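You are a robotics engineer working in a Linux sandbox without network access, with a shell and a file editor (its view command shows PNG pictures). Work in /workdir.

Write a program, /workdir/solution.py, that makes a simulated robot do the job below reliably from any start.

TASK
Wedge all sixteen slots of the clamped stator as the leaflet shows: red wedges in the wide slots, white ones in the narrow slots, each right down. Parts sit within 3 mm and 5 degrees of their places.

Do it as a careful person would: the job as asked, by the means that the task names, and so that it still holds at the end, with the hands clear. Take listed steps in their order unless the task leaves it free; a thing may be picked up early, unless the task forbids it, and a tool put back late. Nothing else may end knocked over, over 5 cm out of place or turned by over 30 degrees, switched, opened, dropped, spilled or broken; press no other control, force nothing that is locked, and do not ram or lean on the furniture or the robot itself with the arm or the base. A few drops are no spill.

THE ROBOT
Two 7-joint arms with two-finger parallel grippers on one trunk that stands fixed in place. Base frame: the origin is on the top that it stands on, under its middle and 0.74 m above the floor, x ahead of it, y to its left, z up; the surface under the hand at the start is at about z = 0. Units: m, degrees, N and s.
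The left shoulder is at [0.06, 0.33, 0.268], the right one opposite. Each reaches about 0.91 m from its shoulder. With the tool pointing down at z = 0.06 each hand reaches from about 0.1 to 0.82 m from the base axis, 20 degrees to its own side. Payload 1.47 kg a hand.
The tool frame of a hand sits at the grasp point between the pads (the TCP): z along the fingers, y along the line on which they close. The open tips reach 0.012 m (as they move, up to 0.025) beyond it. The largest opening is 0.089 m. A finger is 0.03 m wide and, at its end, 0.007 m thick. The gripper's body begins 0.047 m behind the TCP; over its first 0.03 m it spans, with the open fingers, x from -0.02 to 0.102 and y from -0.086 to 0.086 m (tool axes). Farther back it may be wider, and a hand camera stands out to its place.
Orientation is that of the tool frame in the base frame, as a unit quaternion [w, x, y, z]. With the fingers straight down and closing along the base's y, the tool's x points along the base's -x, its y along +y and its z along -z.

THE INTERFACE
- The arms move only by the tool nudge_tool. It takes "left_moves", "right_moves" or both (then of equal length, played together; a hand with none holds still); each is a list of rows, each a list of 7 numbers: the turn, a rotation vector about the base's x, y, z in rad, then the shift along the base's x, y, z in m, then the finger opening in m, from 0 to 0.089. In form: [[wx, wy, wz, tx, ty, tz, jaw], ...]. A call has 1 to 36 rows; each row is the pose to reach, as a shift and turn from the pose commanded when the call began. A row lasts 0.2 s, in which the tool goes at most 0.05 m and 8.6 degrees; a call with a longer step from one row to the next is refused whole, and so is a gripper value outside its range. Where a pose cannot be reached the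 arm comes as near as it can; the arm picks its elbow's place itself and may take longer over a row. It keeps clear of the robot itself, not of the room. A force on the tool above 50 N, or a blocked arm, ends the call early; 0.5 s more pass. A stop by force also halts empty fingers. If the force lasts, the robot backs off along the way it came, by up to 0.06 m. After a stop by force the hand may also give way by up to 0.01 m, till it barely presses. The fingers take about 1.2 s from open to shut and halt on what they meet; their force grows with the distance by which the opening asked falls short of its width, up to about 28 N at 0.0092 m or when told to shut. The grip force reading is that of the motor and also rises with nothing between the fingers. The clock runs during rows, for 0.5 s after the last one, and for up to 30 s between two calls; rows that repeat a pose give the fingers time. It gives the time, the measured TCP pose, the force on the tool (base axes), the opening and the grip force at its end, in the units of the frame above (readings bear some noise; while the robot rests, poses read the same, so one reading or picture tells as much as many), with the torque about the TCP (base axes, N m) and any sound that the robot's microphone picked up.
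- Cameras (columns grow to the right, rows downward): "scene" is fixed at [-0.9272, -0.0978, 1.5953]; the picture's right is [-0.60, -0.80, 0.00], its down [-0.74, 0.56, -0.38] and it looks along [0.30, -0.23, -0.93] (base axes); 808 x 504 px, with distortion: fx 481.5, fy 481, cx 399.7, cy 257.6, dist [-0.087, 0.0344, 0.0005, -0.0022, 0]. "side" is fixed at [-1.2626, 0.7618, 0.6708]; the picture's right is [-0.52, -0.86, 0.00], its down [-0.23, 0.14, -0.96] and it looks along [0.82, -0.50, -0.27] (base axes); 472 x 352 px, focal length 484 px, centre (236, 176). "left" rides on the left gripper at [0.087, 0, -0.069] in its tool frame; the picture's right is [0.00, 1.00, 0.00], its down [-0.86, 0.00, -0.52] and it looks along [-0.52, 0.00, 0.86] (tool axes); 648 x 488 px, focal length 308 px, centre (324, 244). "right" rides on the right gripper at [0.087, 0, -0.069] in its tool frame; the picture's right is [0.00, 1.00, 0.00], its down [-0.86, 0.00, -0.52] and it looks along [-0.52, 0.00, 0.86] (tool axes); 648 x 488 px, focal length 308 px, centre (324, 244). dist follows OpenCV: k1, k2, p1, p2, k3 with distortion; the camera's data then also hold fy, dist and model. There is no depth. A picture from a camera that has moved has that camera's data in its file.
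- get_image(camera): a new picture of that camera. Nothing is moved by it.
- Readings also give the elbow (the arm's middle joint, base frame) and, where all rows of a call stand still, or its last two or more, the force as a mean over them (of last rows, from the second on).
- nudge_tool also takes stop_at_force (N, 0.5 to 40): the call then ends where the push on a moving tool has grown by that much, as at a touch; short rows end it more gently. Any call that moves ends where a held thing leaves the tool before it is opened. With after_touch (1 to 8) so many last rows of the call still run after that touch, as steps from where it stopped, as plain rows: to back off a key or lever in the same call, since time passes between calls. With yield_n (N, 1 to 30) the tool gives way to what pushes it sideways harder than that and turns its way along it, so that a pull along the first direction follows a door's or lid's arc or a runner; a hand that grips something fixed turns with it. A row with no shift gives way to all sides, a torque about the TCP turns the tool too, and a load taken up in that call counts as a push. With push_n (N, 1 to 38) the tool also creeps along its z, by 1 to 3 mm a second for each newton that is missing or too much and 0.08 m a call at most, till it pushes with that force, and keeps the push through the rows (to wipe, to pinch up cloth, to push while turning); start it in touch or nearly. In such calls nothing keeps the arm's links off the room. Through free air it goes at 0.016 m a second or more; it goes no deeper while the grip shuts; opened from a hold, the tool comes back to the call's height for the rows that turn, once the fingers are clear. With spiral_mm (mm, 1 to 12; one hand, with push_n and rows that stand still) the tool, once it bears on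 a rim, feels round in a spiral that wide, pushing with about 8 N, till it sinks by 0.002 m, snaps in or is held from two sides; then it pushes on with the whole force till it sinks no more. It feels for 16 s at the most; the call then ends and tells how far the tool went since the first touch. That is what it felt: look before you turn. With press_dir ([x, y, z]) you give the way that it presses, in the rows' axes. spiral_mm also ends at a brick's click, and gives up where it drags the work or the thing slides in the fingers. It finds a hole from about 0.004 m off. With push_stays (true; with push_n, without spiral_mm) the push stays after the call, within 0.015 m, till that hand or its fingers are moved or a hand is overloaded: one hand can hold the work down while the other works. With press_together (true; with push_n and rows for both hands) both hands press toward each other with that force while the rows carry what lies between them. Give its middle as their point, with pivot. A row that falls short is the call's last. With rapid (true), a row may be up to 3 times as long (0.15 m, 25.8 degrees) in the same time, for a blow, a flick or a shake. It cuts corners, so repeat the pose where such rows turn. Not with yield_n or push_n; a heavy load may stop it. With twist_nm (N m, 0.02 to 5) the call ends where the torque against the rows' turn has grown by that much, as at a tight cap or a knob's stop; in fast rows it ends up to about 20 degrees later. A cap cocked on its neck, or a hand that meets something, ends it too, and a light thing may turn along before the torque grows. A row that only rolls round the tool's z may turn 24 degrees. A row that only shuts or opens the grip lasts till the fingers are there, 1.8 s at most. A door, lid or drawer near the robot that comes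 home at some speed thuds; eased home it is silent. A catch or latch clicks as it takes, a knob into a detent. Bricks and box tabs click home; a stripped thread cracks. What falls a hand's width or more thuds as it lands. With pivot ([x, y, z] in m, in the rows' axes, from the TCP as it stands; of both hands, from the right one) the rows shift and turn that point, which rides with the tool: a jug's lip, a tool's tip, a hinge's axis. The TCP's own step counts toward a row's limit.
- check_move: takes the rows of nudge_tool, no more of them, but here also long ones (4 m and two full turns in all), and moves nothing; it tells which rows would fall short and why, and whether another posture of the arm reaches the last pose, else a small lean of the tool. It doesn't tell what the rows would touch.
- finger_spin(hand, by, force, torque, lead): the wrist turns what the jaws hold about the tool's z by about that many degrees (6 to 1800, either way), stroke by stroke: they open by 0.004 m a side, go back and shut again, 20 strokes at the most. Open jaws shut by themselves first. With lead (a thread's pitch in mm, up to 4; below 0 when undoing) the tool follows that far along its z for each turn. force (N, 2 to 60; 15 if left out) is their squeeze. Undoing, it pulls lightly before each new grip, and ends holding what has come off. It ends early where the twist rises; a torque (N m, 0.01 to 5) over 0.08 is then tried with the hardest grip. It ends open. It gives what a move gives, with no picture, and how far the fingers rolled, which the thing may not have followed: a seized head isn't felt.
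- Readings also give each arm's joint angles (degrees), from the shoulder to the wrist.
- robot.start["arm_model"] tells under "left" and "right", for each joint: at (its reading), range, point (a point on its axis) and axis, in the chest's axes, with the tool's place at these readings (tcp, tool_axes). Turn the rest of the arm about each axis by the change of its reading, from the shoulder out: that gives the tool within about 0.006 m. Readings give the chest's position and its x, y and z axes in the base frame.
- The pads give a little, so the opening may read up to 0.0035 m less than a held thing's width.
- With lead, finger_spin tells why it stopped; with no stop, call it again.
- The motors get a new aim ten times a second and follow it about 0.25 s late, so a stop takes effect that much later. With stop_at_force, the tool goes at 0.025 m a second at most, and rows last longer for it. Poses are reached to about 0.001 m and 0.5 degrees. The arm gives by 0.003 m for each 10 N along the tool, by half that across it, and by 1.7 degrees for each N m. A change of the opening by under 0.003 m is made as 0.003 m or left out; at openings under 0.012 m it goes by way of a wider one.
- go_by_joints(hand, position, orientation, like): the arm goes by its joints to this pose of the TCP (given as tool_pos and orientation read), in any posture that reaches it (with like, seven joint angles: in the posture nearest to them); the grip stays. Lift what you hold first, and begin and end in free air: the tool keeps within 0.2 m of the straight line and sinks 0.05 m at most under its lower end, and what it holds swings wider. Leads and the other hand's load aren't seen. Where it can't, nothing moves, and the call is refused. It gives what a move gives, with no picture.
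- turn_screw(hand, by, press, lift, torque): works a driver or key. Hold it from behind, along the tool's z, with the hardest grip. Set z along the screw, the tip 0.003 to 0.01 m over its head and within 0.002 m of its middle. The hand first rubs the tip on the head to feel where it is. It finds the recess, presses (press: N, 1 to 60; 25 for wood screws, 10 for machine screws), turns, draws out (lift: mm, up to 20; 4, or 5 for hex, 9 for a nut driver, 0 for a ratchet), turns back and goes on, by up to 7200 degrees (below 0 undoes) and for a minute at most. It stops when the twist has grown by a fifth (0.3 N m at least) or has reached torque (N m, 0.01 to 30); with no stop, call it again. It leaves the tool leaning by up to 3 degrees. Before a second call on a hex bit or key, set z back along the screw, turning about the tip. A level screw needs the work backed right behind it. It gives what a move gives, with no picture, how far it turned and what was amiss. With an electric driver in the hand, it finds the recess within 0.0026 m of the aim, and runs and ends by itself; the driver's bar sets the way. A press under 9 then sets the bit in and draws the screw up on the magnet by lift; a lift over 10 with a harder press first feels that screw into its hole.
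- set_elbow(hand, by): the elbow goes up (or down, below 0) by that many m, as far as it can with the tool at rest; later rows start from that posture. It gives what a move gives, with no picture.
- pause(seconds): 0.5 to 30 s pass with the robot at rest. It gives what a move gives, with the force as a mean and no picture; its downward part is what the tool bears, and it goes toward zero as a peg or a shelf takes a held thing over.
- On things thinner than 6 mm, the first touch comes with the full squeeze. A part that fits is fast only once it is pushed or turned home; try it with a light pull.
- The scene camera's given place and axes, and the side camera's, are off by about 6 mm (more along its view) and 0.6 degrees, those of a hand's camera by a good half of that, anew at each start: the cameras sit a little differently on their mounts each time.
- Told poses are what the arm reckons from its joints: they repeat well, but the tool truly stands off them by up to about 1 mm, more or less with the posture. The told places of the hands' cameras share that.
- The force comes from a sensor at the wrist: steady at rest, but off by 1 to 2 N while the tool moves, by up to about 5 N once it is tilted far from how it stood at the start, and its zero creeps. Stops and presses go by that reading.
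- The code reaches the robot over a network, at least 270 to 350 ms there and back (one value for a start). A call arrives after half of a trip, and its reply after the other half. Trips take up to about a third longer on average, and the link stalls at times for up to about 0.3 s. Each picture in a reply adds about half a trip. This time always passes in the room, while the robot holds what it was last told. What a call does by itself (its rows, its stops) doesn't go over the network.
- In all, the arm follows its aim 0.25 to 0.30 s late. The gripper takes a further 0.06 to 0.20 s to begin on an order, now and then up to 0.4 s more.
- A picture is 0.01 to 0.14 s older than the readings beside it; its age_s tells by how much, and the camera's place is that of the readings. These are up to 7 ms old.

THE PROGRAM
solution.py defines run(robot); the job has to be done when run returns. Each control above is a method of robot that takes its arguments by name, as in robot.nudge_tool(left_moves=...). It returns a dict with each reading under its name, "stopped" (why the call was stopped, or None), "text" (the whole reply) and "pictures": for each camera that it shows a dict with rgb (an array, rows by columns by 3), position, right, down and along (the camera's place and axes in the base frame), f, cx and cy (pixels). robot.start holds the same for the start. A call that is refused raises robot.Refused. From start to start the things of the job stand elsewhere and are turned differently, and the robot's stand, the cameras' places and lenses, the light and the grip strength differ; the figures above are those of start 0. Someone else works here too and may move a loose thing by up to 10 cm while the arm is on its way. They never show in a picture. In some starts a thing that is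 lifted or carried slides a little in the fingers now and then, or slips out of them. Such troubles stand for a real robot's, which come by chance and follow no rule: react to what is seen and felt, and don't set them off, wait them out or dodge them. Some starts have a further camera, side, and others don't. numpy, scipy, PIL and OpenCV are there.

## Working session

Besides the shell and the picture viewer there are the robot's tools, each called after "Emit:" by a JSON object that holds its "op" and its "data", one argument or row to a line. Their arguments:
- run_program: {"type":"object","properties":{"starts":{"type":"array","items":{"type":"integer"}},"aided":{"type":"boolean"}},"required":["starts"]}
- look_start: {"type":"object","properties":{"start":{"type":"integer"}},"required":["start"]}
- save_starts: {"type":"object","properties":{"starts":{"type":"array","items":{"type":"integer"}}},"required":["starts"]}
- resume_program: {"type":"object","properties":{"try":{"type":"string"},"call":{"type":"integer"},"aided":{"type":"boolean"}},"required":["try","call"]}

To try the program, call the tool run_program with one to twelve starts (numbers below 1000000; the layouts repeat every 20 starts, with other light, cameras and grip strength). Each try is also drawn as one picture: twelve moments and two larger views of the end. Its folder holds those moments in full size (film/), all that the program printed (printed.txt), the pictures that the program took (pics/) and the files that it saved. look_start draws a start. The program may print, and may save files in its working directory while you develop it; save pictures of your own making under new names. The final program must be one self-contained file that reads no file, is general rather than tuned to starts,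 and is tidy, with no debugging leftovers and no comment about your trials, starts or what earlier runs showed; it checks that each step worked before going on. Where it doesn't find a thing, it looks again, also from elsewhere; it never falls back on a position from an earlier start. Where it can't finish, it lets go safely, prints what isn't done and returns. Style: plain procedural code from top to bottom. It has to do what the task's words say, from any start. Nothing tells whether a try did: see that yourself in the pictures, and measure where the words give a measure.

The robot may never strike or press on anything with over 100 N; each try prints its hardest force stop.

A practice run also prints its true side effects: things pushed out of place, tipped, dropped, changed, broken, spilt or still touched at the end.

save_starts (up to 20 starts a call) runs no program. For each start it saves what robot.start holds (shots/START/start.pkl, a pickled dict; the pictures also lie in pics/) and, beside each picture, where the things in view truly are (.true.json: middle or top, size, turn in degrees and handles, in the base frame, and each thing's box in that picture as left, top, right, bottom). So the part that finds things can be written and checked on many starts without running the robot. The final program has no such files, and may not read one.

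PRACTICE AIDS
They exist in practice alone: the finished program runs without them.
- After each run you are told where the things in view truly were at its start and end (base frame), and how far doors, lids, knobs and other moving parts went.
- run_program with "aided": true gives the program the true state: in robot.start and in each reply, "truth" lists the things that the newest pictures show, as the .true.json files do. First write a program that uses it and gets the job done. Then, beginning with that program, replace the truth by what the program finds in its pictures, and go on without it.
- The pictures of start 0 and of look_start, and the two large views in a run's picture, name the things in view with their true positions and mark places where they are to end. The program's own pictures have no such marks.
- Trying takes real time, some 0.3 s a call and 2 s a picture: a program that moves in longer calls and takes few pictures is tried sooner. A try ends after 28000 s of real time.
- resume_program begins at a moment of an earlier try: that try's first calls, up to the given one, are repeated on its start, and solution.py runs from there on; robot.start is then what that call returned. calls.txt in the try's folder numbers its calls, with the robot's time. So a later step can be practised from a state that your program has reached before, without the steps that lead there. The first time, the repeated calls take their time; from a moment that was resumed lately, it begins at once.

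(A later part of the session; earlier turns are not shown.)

View /workdir/view/a.png

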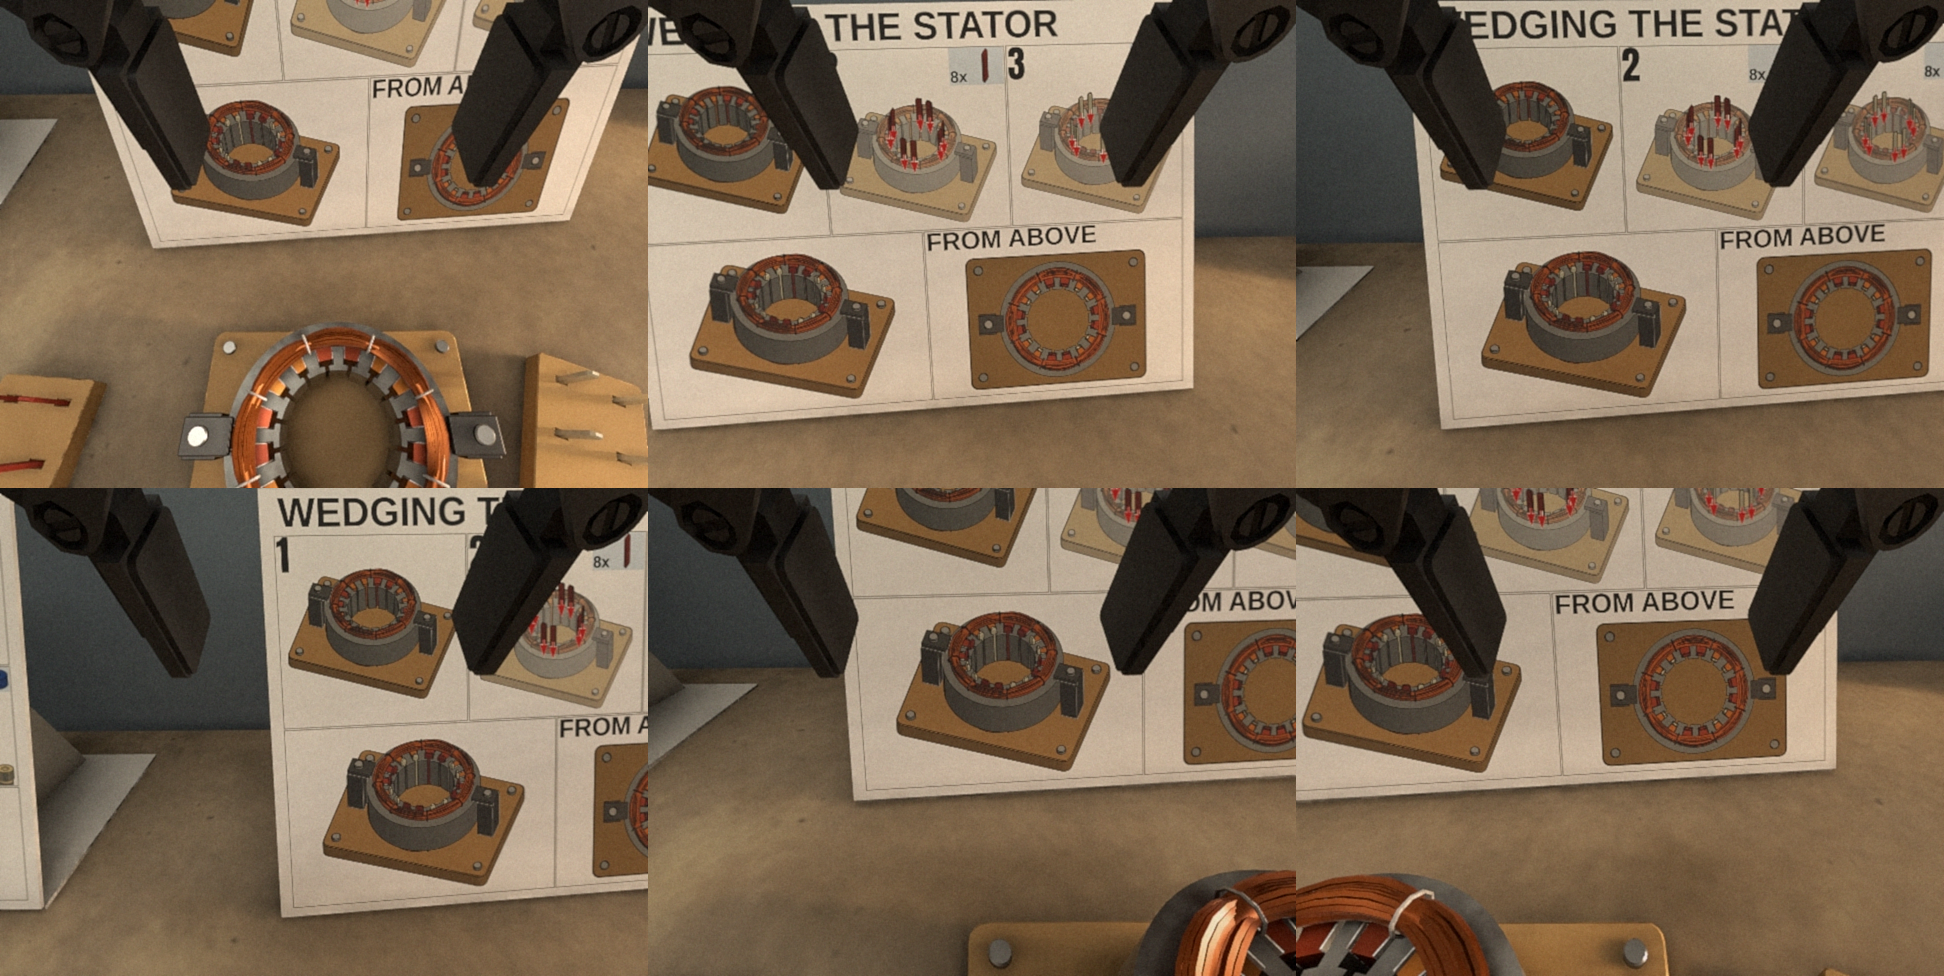

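View /workdir/view/b.png

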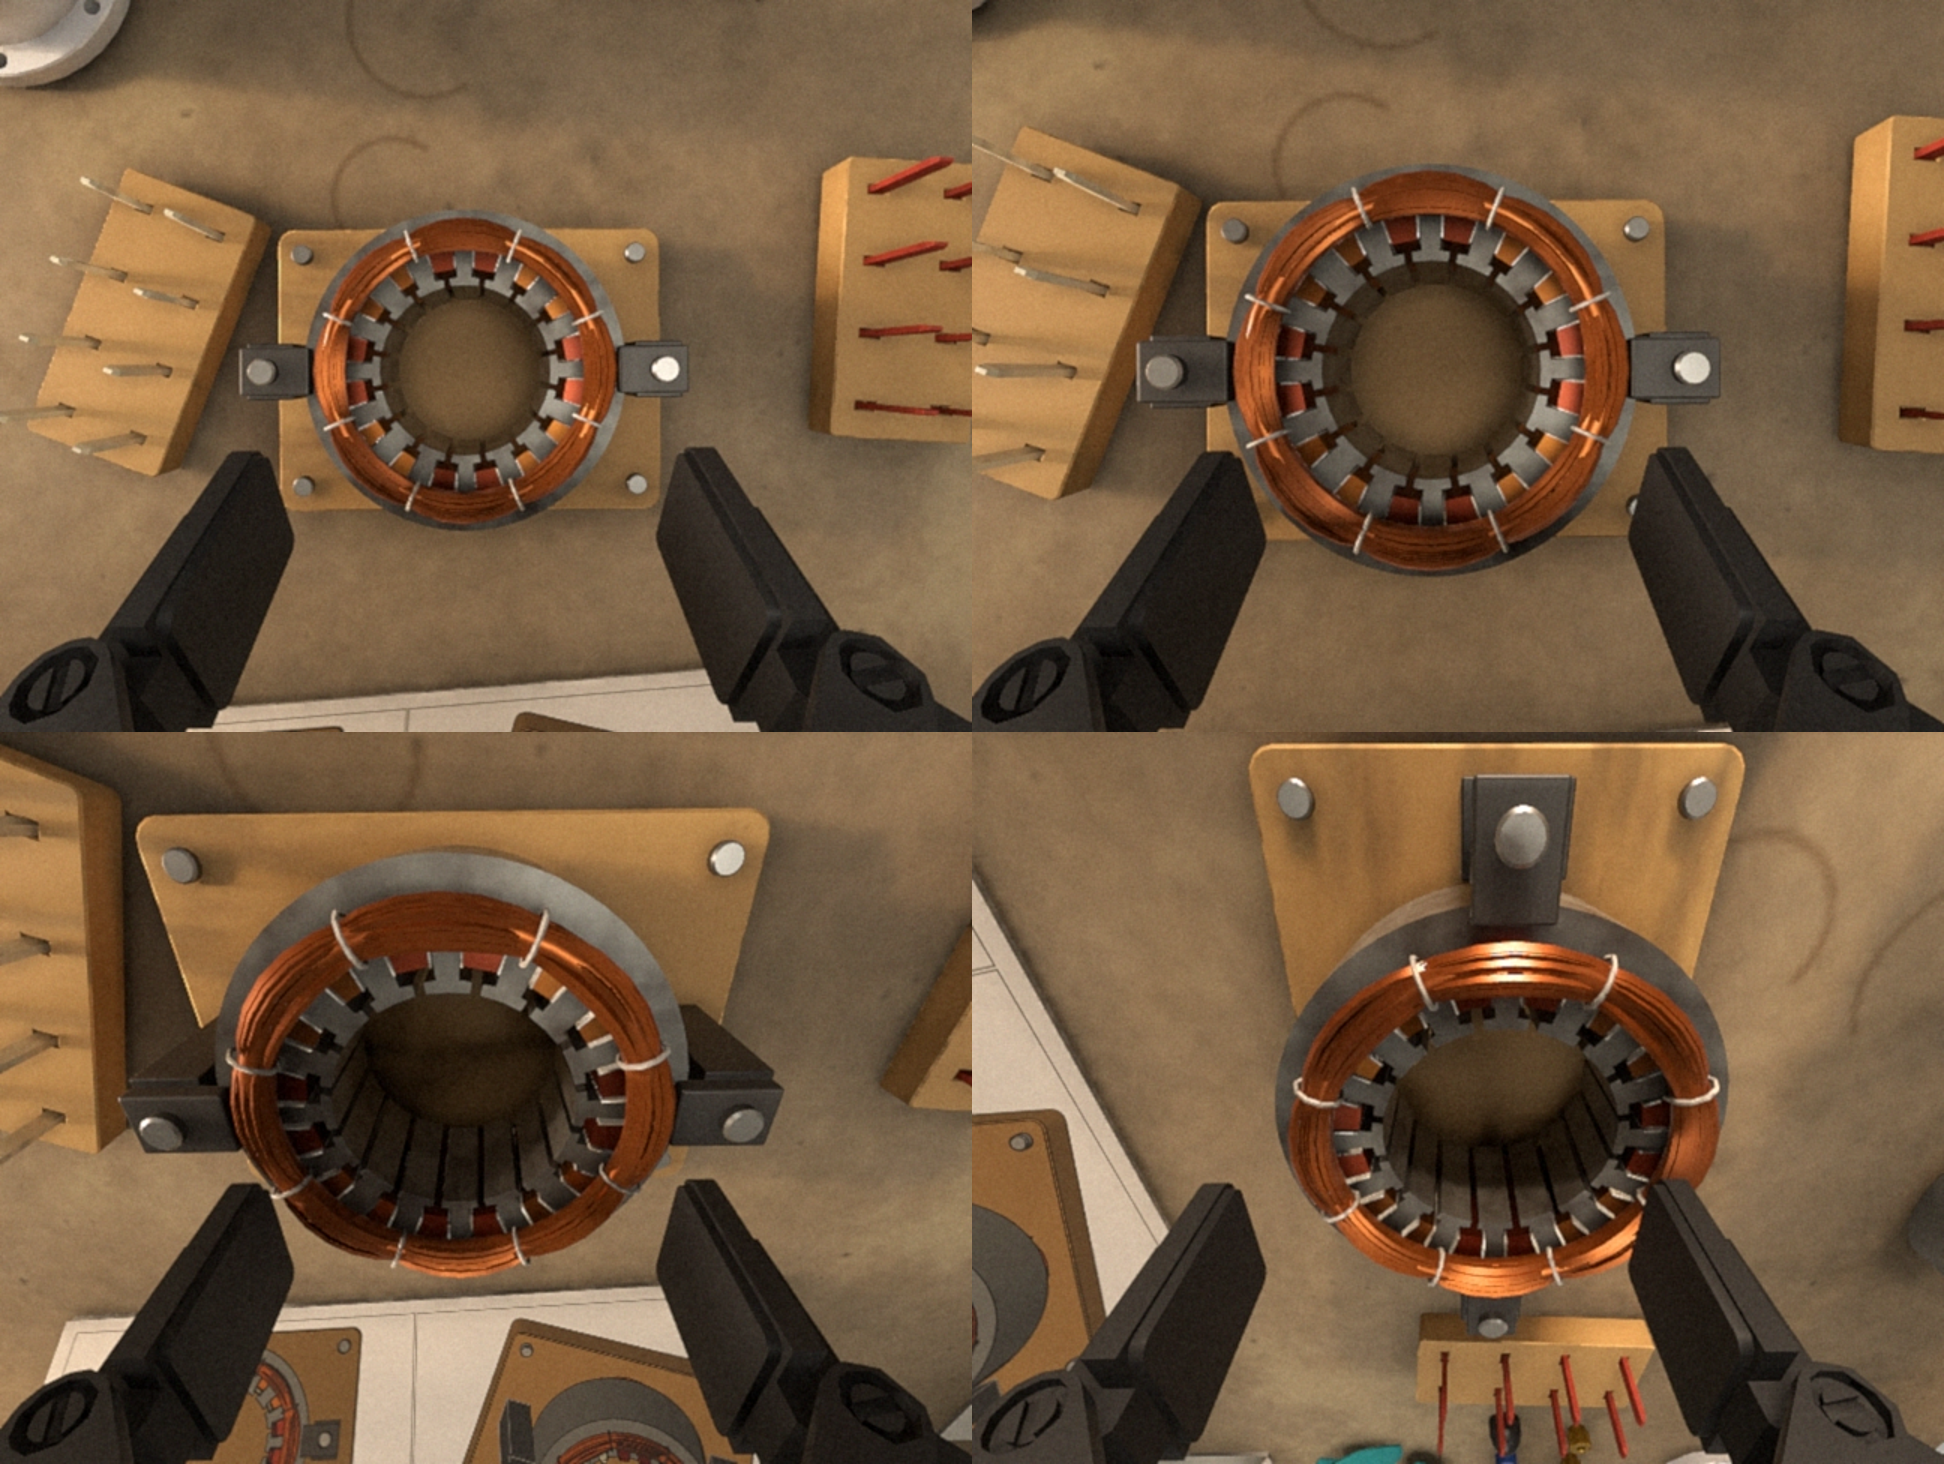

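View /workdir/view/c.png

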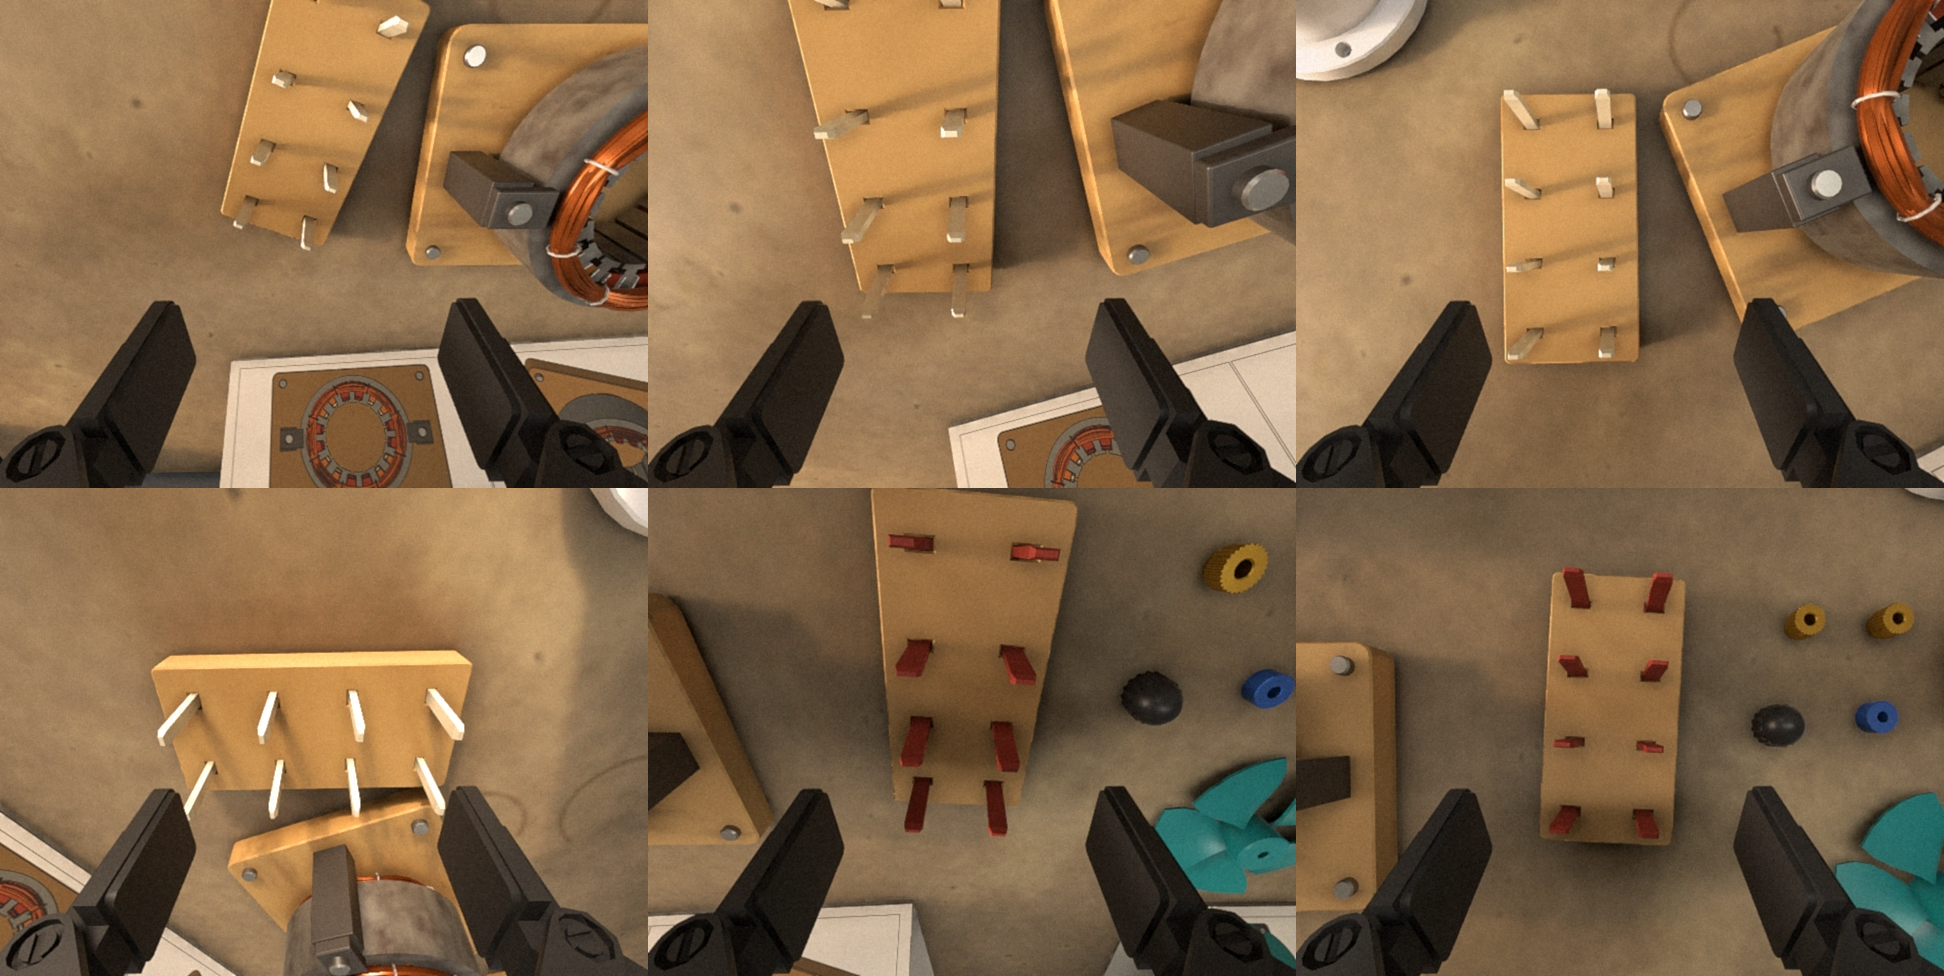

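```bash
cd /workdir; cat > dev.py <<'EOF'
import numpy as np, cv2, pickle, json
def load(path):
    return pickle.load(open(path,'rb'))
def proj(pic,P):
    d=np.asarray(P,float)-pic['position']
    z=d@pic['along']
    return np.stack([pic['cx']+pic['f']*(d@pic['right'])/z, pic['cy']+pic['f']*(d@pic['down'])/z],-1)
def ray(pic,u,v):
    return pic['along']+pic['right']*(u-pic['cx'])/pic['f']+pic['down']*(v-pic['cy'])/pic['f']
def onz(pic,u,v,z):
    r=ray(pic,u,v); return pic['position']+r*(z-pic['position'][2])/r[2]
def ortho(pic,c,z,half,res):
    n=int(2*half/res)
    g=(np.arange(n)-(n-1)/2)*res
    X,Y=np.meshgrid(c[0]+g,c[1]+g,indexing='ij')
    uv=proj(pic,np.stack([X,Y,np.full_like(X,z)],-1)).astype(np.float32)
    return cv2.remap(pic['rgb'],uv[...,0]-0.5,uv[...,1]-0.5,cv2.INTER_CUBIC)
def save(name,im):
    cv2.imwrite(name,np.ascontiguousarray(im[:,:,::-1] if im.ndim==3 else im))
def tri(obs):
    A=np.zeros((3,3));b=np.zeros(3)
    for pic,u,v in obs:
        r=ray(pic,u,v);r/=np.linalg.norm(r);M=np.eye(3)-np.outer(r,r);A+=M;b+=M@pic['position']
    return np.linalg.solve(A,b)
EOF
python3 -c "
from dev import *
from PIL import Image
d='runs/003_start0/'
a=Image.open(d+'e01.png').rotate(180).crop((180,30,480,230)).resize((1200,800),Image.BICUBIC)
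b=Image.open(d+'e05.png').rotate(180).crop((300,110,500,310)).resize((800,800),Image.BICUBIC)
M=Image.new('RGB',(2000,800));M.paste(a,(0,0));M.paste(b,(1200,0));M.save('view/a.png')
P=[load(d+f'e{i:02d}.pkl')[0] for i in (6,7,8,9)]
# height by photo consistency on the teeth ring
for z in np.arange(0.05,0.085,0.002):
    ims=[cv2.GaussianBlur(ortho(p,(0.276,-0.088),z,0.045,0.0005).astype(float).mean(2),(0,0),1) for p in P]
    g=(np.arange(180)-89.5)*0.5;R=np.hypot(*np.meshgrid(g,g));m=(R>31)&(R<42)
    ims=[i-cv2.GaussianBlur(i,(0,0),6) for i in ims]
    print(round(z,3),[round(np.corrcoef(ims[1][m],ims[k][m])[0,1],2) for k in (0,2,3)],round(np.corrcoef(ims[2][m],ims[3][m])[0,1],2))
"
```

```text
0.05 [np.float64(0.64), np.float64(-0.0), np.float64(-0.02)] 0.01
0.052 [np.float64(0.68), np.float64(-0.01), np.float64(-0.0)] 0.02
0.054 [np.float64(0.72), np.float64(-0.0), np.float64(-0.0)] 0.01
0.056 [np.float64(0.75), np.float64(-0.02), np.float64(-0.01)] 0.01
0.058 [np.float64(0.79), np.float64(-0.05), np.float64(-0.02)] 0.03
0.06 [np.float64(0.81), np.float64(-0.08), np.float64(-0.03)] -0.01
0.062 [np.float64(0.83), np.float64(-0.05), np.float64(-0.06)] -0.06
0.064 [np.float64(0.85), np.float64(0.07), np.float64(-0.07)] -0.0
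0.066 [np.float64(0.87), np.float64(0.32), np.float64(-0.1)] -0.01
0.068 [np.float64(0.9), np.float64(0.61), np.float64(-0.12)] -0.13
0.07 [np.float64(0.91), np.float64(0.65), np.float64(-0.1)] -0.16
0.072 [np.float64(0.92), np.float64(0.34), np.float64(-0.06)] -0.11
0.074 [np.float64(0.93), np.float64(0.03), np.float64(-0.03)] -0.06
0.076 [np.float64(0.93), np.float64(-0.09), np.float64(-0.02)] 0.05
0.078 [np.float64(0.92), np.float64(-0.11), np.float64(-0.01)] -0.05
0.08 [np.float64(0.91), np.float64(-0.08), np.float64(-0.04)] -0.03
0.082 [np.float64(0.89), np.float64(-0.03), np.float64(-0.06)] 0.06
0.084 [np.float64(0.86), np.float64(0.01), np.float64(0.04)] 0.08
```

View /workdir/view/a.png

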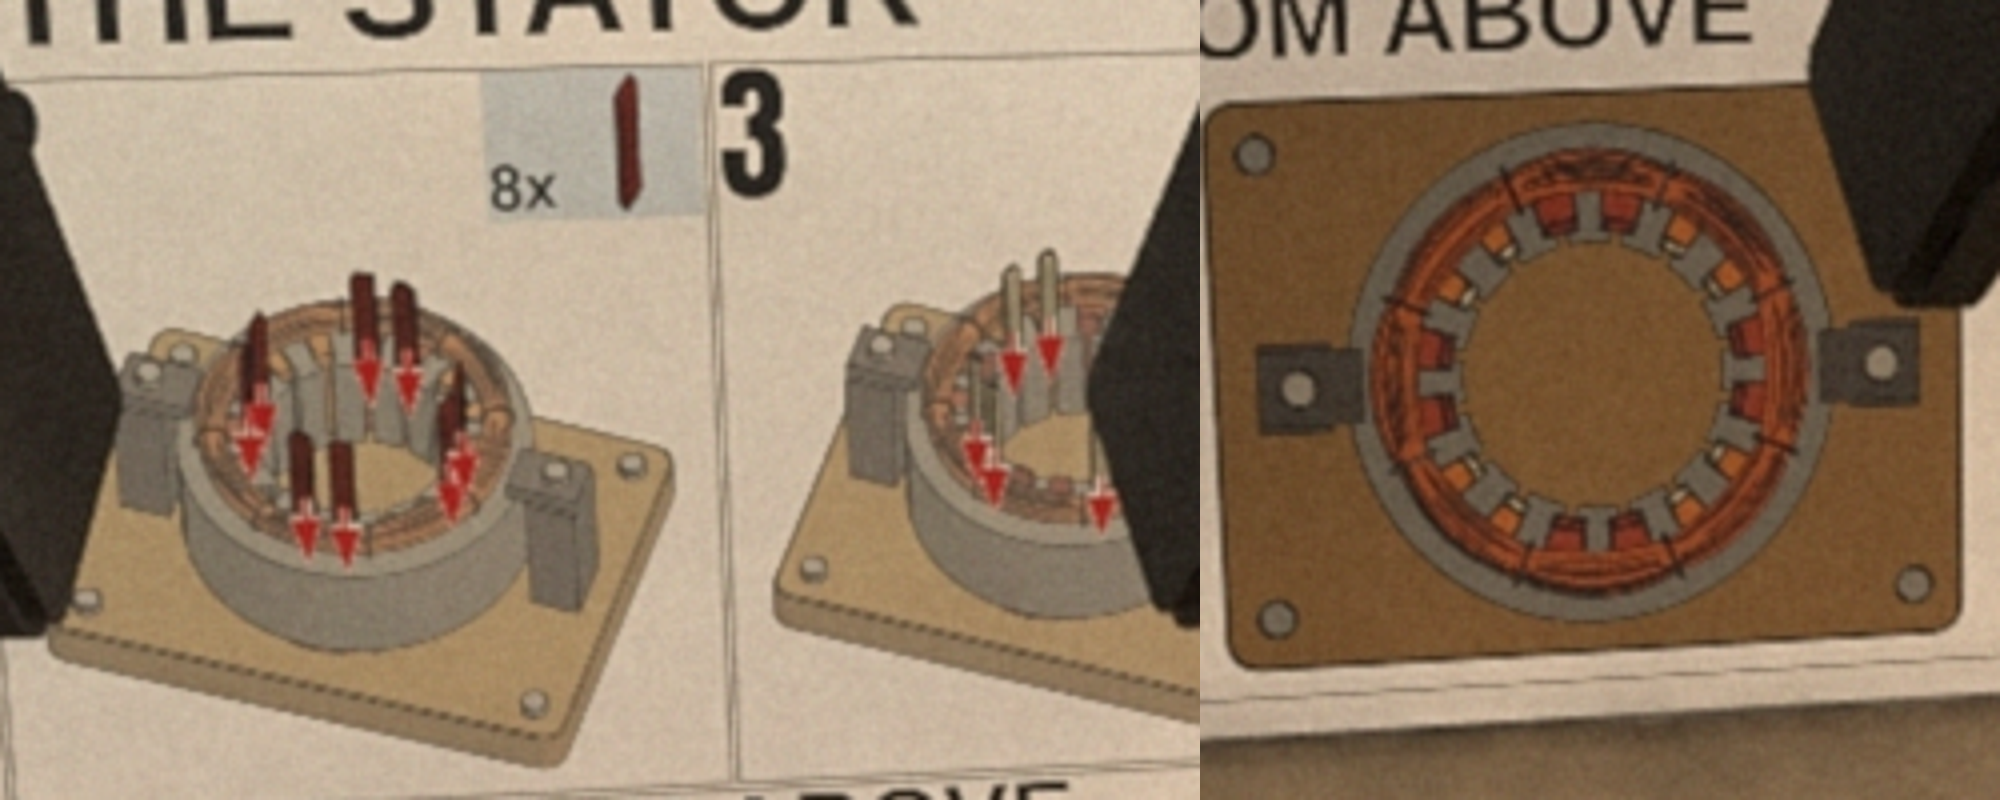

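```bash
cd /workdir; python3 -c "
from dev import *
d='runs/003_start0/'
P=[load(d+f'e{i:02d}.pkl')[0] for i in (6,7,8,9)]
save('view/a.png',np.hstack([ortho(P[k],(0.276,-0.088),0.069,0.05,0.0001) for k in (1,2)]))
for s in range(20):
    st=load(f'shots/{s}/start.pkl')
    for c in ('left','right'):
        p=st['pictures'][c]
        from scipy.spatial.transform import Rotation as Rot
        w,x,y,z=st[c+'_orientation'];R=Rot.from_quat([x,y,z,w]).as_matrix()
        print(s,c,p['rgb'].shape,p['f'],p['cx'],p['cy'],p.get('dist'),np.round(R.T@(p['position']-st[c+'_tool_pos']),4),np.round(R.T@p['along'],3),end=' | ')
    print()
"
```

```text
0 left (488, 648, 3) 308.1 324.0 244.0 None [ 0.0857  0.0006 -0.0696] [-0.517  0.002  0.856] | 0 right (488, 648, 3) 308.1 324.0 244.0 None [ 0.0869 -0.0007 -0.0683] [-0.518  0.002  0.856] | 
1 left (488, 648, 3) 308.1 324.0 244.0 None [ 0.0868 -0.0004 -0.0698] [-0.518  0.001  0.855] | 1 right (488, 648, 3) 308.1 324.0 244.0 None [ 0.0867  0.0004 -0.0684] [-0.519  0.001  0.855] | 
2 left (488, 648, 3) 308.1 324.0 244.0 None [ 0.0874  0.0001 -0.0696] [-0.518  0.001  0.856] | 2 right (488, 648, 3) 308.1 324.0 244.0 None [ 0.0864  0.0001 -0.0686] [-0.518 -0.001  0.855] | 
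3 left (488, 648, 3) 308.1 324.0 244.0 None [ 0.0868 -0.0005 -0.0691] [-0.518 -0.001  0.855] | 3 right (488, 648, 3) 308.1 324.0 244.0 None [ 0.0867  0.0004 -0.0684] [-0.518 -0.001  0.855] | 
4 left (488, 648, 3) 308.1 324.0 244.0 None [ 0.0866  0.0011 -0.0694] [-0.517  0.     0.856] | 4 right (488, 648, 3) 308.1 324.0 244.0 None [ 0.0863 -0.0002 -0.0682] [-0.517  0.     0.856] | 
5 left (488, 648, 3) 308.1 324.0 244.0 None [ 0.0872  0.0004 -0.0695] [-0.517  0.001  0.856] | 5 right (488, 648, 3) 308.1 324.0 244.0 None [ 0.0863 -0.0001 -0.0683] [-0.516  0.001  0.857] | 
6 left (488, 648, 3) 308.1 324.0 244.0 None [ 0.0889 -0.0002 -0.0686] [-0.516 -0.002  0.856] | 6 right (488, 648, 3) 308.1 324.0 244.0 None [ 0.0865  0.     -0.0687] [-0.516 -0.002  0.856] | 
7 left (488, 648, 3) 308.1 324.0 244.0 None [ 0.0864 -0.0001 -0.0695] [-0.516  0.002  0.857] | 7 right (488, 648, 3) 308.1 324.0 244.0 None [ 0.087  -0.     -0.0684] [-0.516  0.001  0.856] | 
8 left (488, 648, 3) 308.1 324.0 244.0 None [ 0.086  -0.0003 -0.0696] [-0.518 -0.001  0.856] | 8 right (488, 648, 3) 308.1 324.0 244.0 None [ 0.0877  0.0002 -0.0677] [-0.518 -0.001  0.855] | 
9 left (488, 648, 3) 308.1 324.0 244.0 None [ 0.0865 -0.0003 -0.0695] [-0.519 -0.     0.855] | 9 right (488, 648, 3) 308.1 324.0 244.0 None [ 0.087  -0.0001 -0.0688] [-0.518 -0.002  0.855] | 
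10 left (488, 648, 3) 308.1 324.0 244.0 None [ 0.0882  0.0006 -0.0687] [-0.517 -0.001  0.856] | 10 right (488, 648, 3) 308.1 324.0 244.0 None [ 0.0865 -0.0002 -0.0685] [-0.517  0.     0.856] | 
11 left (488, 648, 3) 308.1 324.0 244.0 None [ 0.086  -0.0006 -0.0689] [-0.517 -0.     0.856] | 11 right (488, 648, 3) 308.1 324.0 244.0 None [ 0.0868  0.     -0.0687] [-0.517 -0.001  0.856] | 
12 left (488, 648, 3) 308.1 324.0 244.0 None [ 0.0864 -0.0005 -0.0696] [-0.517  0.001  0.856] | 12 right (488, 648, 3) 308.1 324.0 244.0 None [ 0.0871 -0.0001 -0.0682] [-0.518  0.     0.855] | 
13 left (488, 648, 3) 308.1 324.0 244.0 None [ 0.0871 -0.0005 -0.0697] [-0.516  0.002  0.857] | 13 right (488, 648, 3) 308.1 324.0 244.0 None [ 0.0865  0.0004 -0.0681] [-0.516  0.002  0.857] | 
14 left (488, 648, 3) 308.1 324.0 244.0 None [ 0.0872  0.0004 -0.0697] [-0.517 -0.002  0.856] | 14 right (488, 648, 3) 308.1 324.0 244.0 None [ 0.0864 -0.0001 -0.0687] [-0.518 -0.001  0.855] | 
15 left (488, 648, 3) 308.1 324.0 244.0 None [ 0.0867 -0.0006 -0.0695] [-0.517 -0.002  0.856] | 15 right (488, 648, 3) 308.1 324.0 244.0 None [ 0.0867  0.0003 -0.0683] [-0.517 -0.001  0.856] | 
16 left (488, 648, 3) 308.1 324.0 244.0 None [ 0.0875 -0.0004 -0.0697] [-0.517  0.001  0.856] | 16 right (488, 648, 3) 308.1 324.0 244.0 None [ 0.0866  0.0004 -0.0683] [-0.517  0.001  0.856] | 
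17 left (488, 648, 3) 308.1 324.0 244.0 None [ 0.0859 -0.0005 -0.0699] [-0.517  0.001  0.856] | 17 right (488, 648, 3) 308.1 324.0 244.0 None [ 0.0873  0.     -0.0681] [-0.518 -0.     0.855] | 
18 left (488, 648, 3) 308.1 324.0 244.0 None [ 0.0861  0.     -0.0698] [-0.517  0.     0.856] | 18 right (488, 648, 3) 308.1 324.0 244.0 None [ 0.0872 -0.0001 -0.0686] [-0.516 -0.001  0.856] | 
19 left (488, 648, 3) 308.1 324.0 244.0 None [ 0.0877 -0.0003 -0.0696] [-0.518  0.     0.856] | 19 right (488, 648, 3) 308.1 324.0 244.0 None [ 0.0864  0.0002 -0.0684] [-0.519  0.     0.855] | 
```

View /workdir/view/a.png

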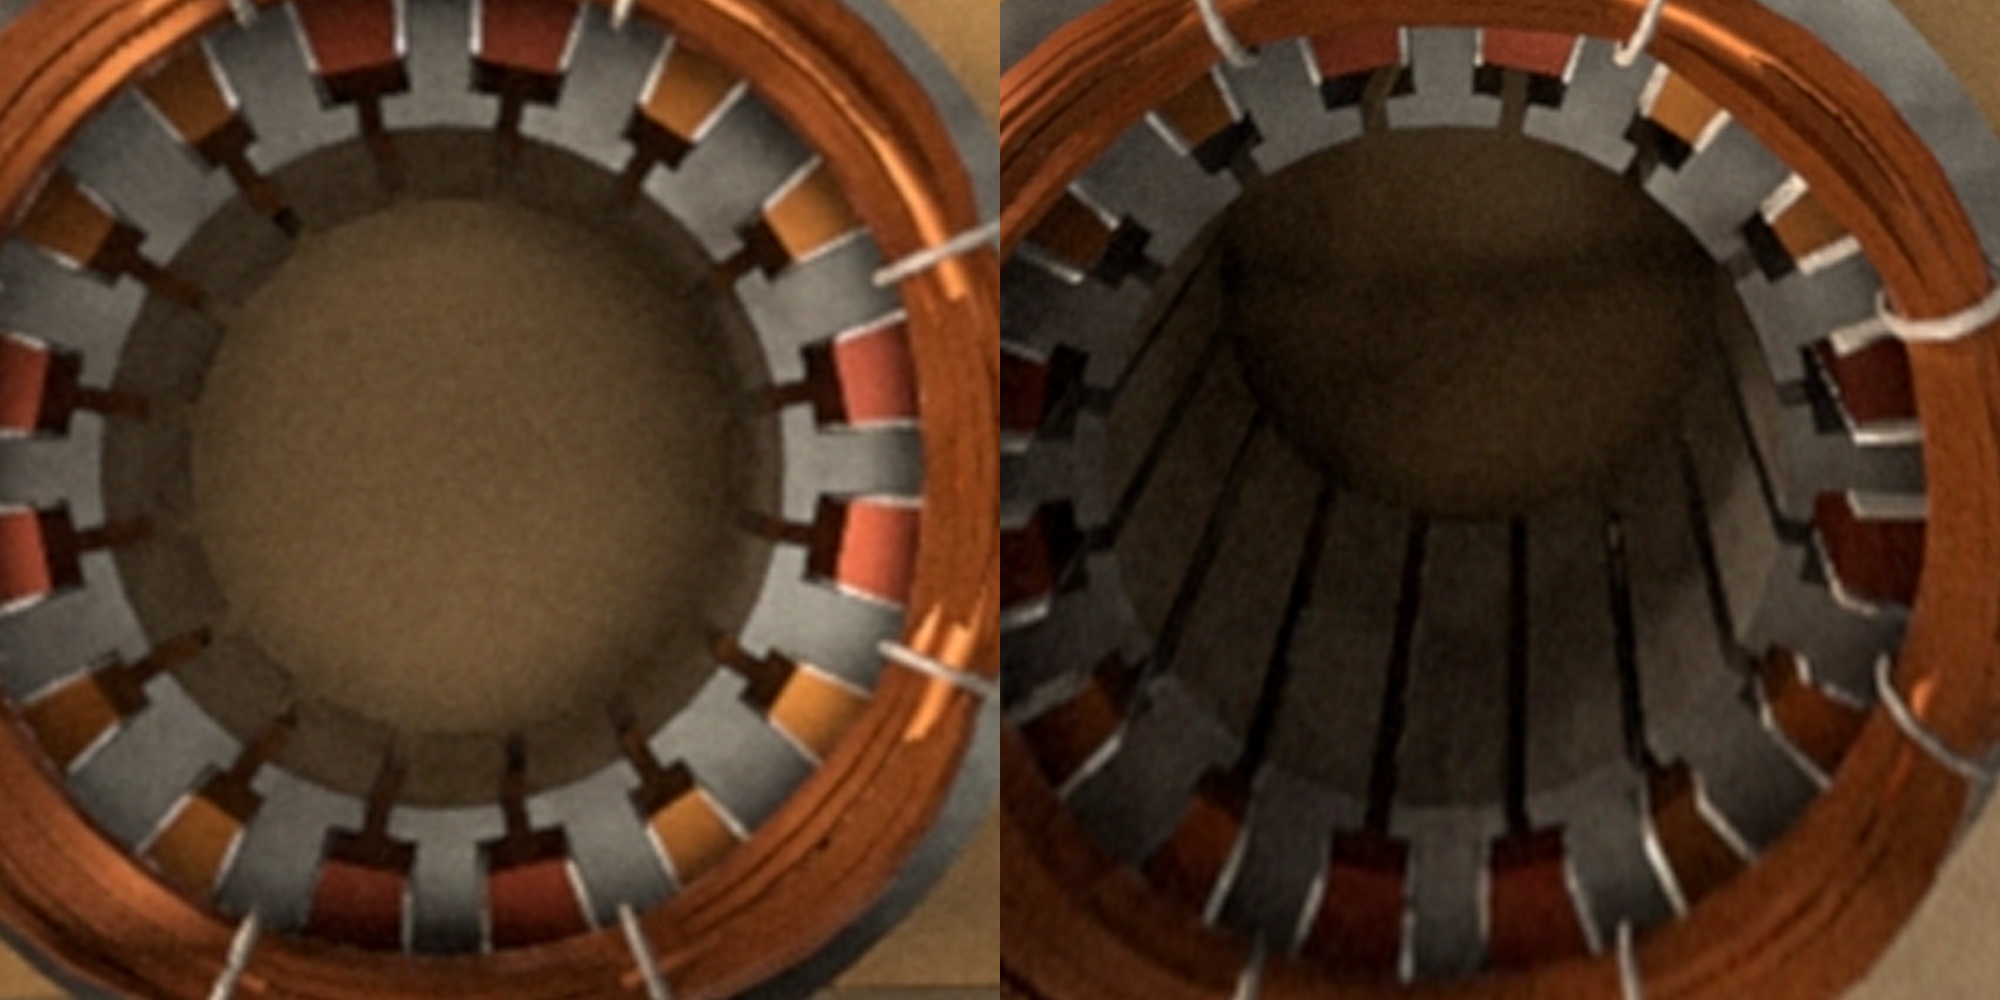

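```bash
cd /workdir; cat runs/003_start0/calls.txt | head -8; python3 -c "
from dev import *
from scipy.spatial.transform import Rotation as Rot
d='runs/003_start0/'
for i in range(18):
    p,st=load(d+f'e{i:02d}.pkl');c='right'
    w,x,y,z=st[c+'_orientation'];R=Rot.from_quat([x,y,z,w]).as_matrix()
    C=np.stack([p['right'],p['down'],p['along']],1)
    print(i,st[c+'_tool_pos'],st[c+'_orientation'],np.round(R.T@(p['position']-st[c+'_tool_pos']),4),np.round(R.T@p['along'],4),np.round(R.T@p['right'],4),st['right_ft_force'])
print(st['truth'][:2])
"
```

```text
1 2.9 s nudge_tool
2 5.6 s nudge_tool
3 6.0 s get_image
4 8.0 s nudge_tool
5 8.4 s get_image
6 10.5 s nudge_tool
7 10.8 s get_image
8 12.9 s nudge_tool
0 [0.36, -0.0851, 0.1996] [-0.001, 0.0, 1.0, -0.002] [ 0.0871 -0.0008 -0.0684] [-0.5176  0.0037  0.8556] [ 0.0011  1.     -0.0036] [0.3, 0.3, 0.1]
1 [0.4197, -0.1601, 0.2207] [0.216, -0.001, 0.976, 0.005] [ 0.0871  0.0002 -0.0682] [-0.5168 -0.      0.856 ] [-2.0000e-04  1.0001e+00 -2.0000e-04] [-0.3, 0.5, 0.1]
2 [0.4198, -0.0503, 0.2195] [0.217, 0.0, 0.976, -0.001] [ 0.0873 -0.0001 -0.0685] [-0.5181  0.0012  0.8552] [-5.0e-04  1.0e+00 -1.9e-03] [0.6, 0.3, 0.4]
3 [0.4203, 0.0507, 0.2199] [0.217, 0.0, 0.976, -0.002] [ 0.0874 -0.0007 -0.0685] [-0.5182  0.0029  0.8553] [-6.0e-04  1.0e+00 -3.8e-03] [0.0, 0.2, -0.2]
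4 [0.3797, -0.0005, 0.1403] [0.218, 0.0, 0.976, -0.001] [ 0.0871  0.     -0.0684] [-0.5166  0.0011  0.8563] [-8.0e-04  1.0e+00 -1.8e-03] [-0.1, 0.4, -0.1]
5 [0.3809, -0.1701, 0.1401] [0.215, 0.0, 0.977, 0.002] [ 0.0881 -0.0005 -0.0685] [-0.5183  0.0013  0.8552] [ 3.0e-04  1.0e+00 -1.3e-03] [-0.1, 0.6, 0.1]
6 [0.3095, -0.0851, 0.1498] [-0.265, 0.0, 0.964, -0.001] [ 0.0863  0.0002 -0.0688] [-0.5149 -0.0015  0.8573] [-3.0e-04  1.0e+00  1.5e-03] [0.5, 0.5, 0.6]
7 [0.3106, -0.0851, 0.1101] [-0.269, -0.001, 0.963, 0.001] [ 0.087  -0.0005 -0.0683] [-5.174e-01  8.000e-04  8.558e-01] [ 6.e-04  1.e+00 -6.e-04] [-0.3, -0.2, 0.1]
8 [0.2893, -0.0846, 0.11] [-0.001, 0.003, 1.0, -0.001] [ 0.0868 -0.0002 -0.0683] [-0.5167  0.001   0.8561] [ 1.0e-04  1.0e+00 -1.1e-03] [0.0, -0.1, 0.0]
9 [0.2898, -0.0855, 0.1096] [0.001, 0.708, -0.706, 0.0] [ 0.087   0.0003 -0.0685] [-0.5183 -0.0013  0.8552] [-3.0e-04  1.0e+00  1.3e-03] [0.0, -0.2, 0.0]
10 [0.2999, -0.2502, 0.1301] [0.002, 0.001, 1.0, 0.002] [ 0.0868 -0.0003 -0.068 ] [-0.5189  0.0012  0.8549] [3.2e-03 1.0e+00 5.0e-04] [-0.4, 0.3, 0.1]
11 [0.3003, -0.25, 0.08] [-0.002, 0.191, 0.982, -0.004] [ 0.0868 -0.0006 -0.0683] [-0.5181  0.0037  0.8554] [ 0.0026  0.9999 -0.0027] [-0.4, 0.5, 0.3]
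12 [0.3, -0.2499, 0.08] [-0.26, 0.183, 0.947, 0.053] [ 0.0865 -0.0001 -0.0683] [-0.5174  0.0012  0.8558] [ 1.9e-03  1.0e+00 -3.0e-04] [-0.3, 0.1, 0.2]
13 [0.2502, -0.2498, 0.0804] [-0.002, -0.559, 0.829, 0.001] [ 0.0872  0.0003 -0.0686] [-0.5184 -0.0015  0.8552] [-1.9e-03  1.0e+00  5.0e-04] [0.0, 0.2, -0.3]
14 [0.2498, -0.2495, 0.2001] [-0.001, 0.002, 1.0, -0.004] [ 0.0869 -0.0007 -0.0681] [-0.5177  0.0038  0.8556] [ 0.002   1.     -0.0032] [0.0, 0.1, 0.3]
15 [0.2703, 0.1297, 0.1996] [0.001, 0.001, 1.0, 0.002] [ 0.0869 -0.0008 -0.0682] [-0.5165  0.0041  0.8563] [ 0.0065  1.     -0.001 ] [0.1, 0.0, -0.1]
16 [0.2698, 0.1301, 0.0796] [-0.001, -0.004, 1.0, -0.001] [ 0.0871 -0.0003 -0.0687] [-0.5182  0.0015  0.8553] [-4.0e-04  1.0e+00 -1.9e-03] [-0.2, 0.1, 0.0]
17 [0.2901, 0.1296, 0.0806] [-0.265, 0.004, 0.964, 0.003] [ 0.0864 -0.0002 -0.0684] [-5.173e-01  6.000e-04  8.558e-01] [0.0031 1.     0.0012] [0.3, -0.1, 0.7]
[{'name': 'wide wedge', 'centre': [0.19, 0.153, 0.026], 'size': [0.008, 0.003, 0.052], 'yaw': -94.0, 'tilt': 0, 'foot_top_z': [0.0, 0.052]}, {'name': 'wide wedge', 'centre': [0.187, 0.115, 0.026], 'size': [0.008, 0.003, 0.052], 'yaw': -94.0, 'tilt': 0, 'foot_top_z': [0.0, 0.052]}]
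```

```bash
cd /workdir; cat > lib1.py <<'EOF'
import numpy as np, cv2, pickle
from scipy.spatial.transform import Rotation as Rot
np.set_printoptions(precision=4, suppress=True, linewidth=200)
DOWN = np.diag([-1.0, 1.0, -1.0])
S = {}
def pose(hand):
    r = S['last']
    w, x, y, z = r[hand + '_orientation']
    return np.array(r[hand + '_tool_pos']), Rot.from_quat([x, y, z, w]).as_matrix()
def init(robot):
    S['last'] = robot.start
    for h in ('left', 'right'):
        S[h] = pose(h)
def orient(yaw=0, pitch=0):
    return Rot.from_euler('z', yaw, degrees=True).as_matrix() @ Rot.from_euler('y', pitch, degrees=True).as_matrix() @ DOWN
def goto(robot, hand, p, R, jaw, step=0.03, hold=1, **kw):
    p0, R0 = S[hand]
    d = np.array(p) - p0
    w = Rot.from_matrix(R @ R0.T).as_rotvec()
    n = int(max(1, np.ceil(np.linalg.norm(d) / step), np.ceil(np.degrees(np.linalg.norm(w)) / 8)))
    rows = [list(w * k / n) + list(d * k / n) + [jaw] for k in range(1, n + 1)]
    rows += [rows[-1]] * hold
    S['last'] = r = robot.nudge_tool(**{hand + '_moves': [[float(v) for v in r] for r in rows]}, **kw)
    S[hand] = (np.array(p, float), R)
    if r['stopped'] or 'push_n' in kw:
        S[hand] = pose(hand)
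    return r
def snap(robot, cam, name):
    r = robot.get_image(camera=cam)
    pic = r['pictures'][cam]
    pickle.dump((pic, {k: v for k, v in S['last'].items() if k != 'pictures'}, S.get(cam), r.get('truth')), open(name + '.pkl', 'wb'))
    cv2.imwrite(name + '.png', pic['rgb'][:, :, ::-1])
    return pic
def rep(h, tag=''):
    r = S['last']; p, R = pose(h); pc, Rc = S[h]
    print(tag, 'told-cmd', (p - pc) * 1000, np.degrees(Rot.from_matrix(R @ Rc.T).as_rotvec()).round(2), 'p', p, 'F', r[h + '_ft_force'], 'T', r[h + '_wrist_torque'], 'w', r[h + '_width'], r[h + '_gripper_force'], r['stopped'], r['clock'])
EOF
cat lib1.py > solution.py; cat >> solution.py <<'EOF'
def run(robot):
    init(robot)
    goto(robot, 'right', [0.25, -0.36, 0.30], orient(), 0.089)
    h = 'left'
    k = 0
    def shot(tag):
        nonlocal k
        rep(h, tag)
        pic = snap(robot, h, f'e{k:02d}'); k += 1
        pc, Rc = S[h]
        print('     cam in cmd', Rc.T @ (pic['position'] - pc) * 1000, Rc.T @ pic['along'], Rc.T @ pic['right'], S['last'][h + '_joint angles'])
    for p, yaw in [([0.295, 0.107, 0.15], 0), ([0.295, 0.107, 0.12], 86), ([0.2952, 0.107, 0.12], 86), ([0.2954, 0.107, 0.12], 86), ([0.2956, 0.107, 0.12], 86), ([0.295, 0.107, 0.12], 86)]:
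        goto(robot, h, p, orient(yaw), 0.02, hold=2); shot('mv')
    goto(robot, h, [0.295, 0.107, 0.08], orient(86), 0.02, hold=2); shot('above')
    goto(robot, h, [0.295, 0.107, 0.062], orient(86), 0.02, step=0.004, hold=2); shot('at')
    goto(robot, h, [0.295, 0.107, 0.062], orient(86), 0.0, hold=2); shot('shut')
    print(S['last']['text'])
    goto(robot, h, [0.295, 0.107, 0.07], orient(86), 0.0, step=0.004, hold=2); shot('lift')
    goto(robot, h, [0.295, 0.107, 0.16], orient(86), 0.0, step=0.01, hold=2); shot('lift')
    print([t for t in S['last']['truth'] if t['centre'][2] > 0.03])
    goto(robot, h, [0.272 + 0.038, -0.0935, 0.16], orient(86), 0.0, hold=2); shot('over')
    goto(robot, h, [0.272 + 0.046, -0.0935, 0.145], orient(86), 0.0, hold=2); shot('over')
    goto(robot, h, [0.272 + 0.0335, -0.0915, 0.145], orient(86), 0.0, hold=2); shot('over')
    goto(robot, h, [0.272 + 0.0, -0.0915, 0.145], orient(86), 0.0, hold=2); shot('over')
    print([t for t in S['last']['truth'] if t['centre'][2] > 0.03])
EOF
```

```text
(no output)
```

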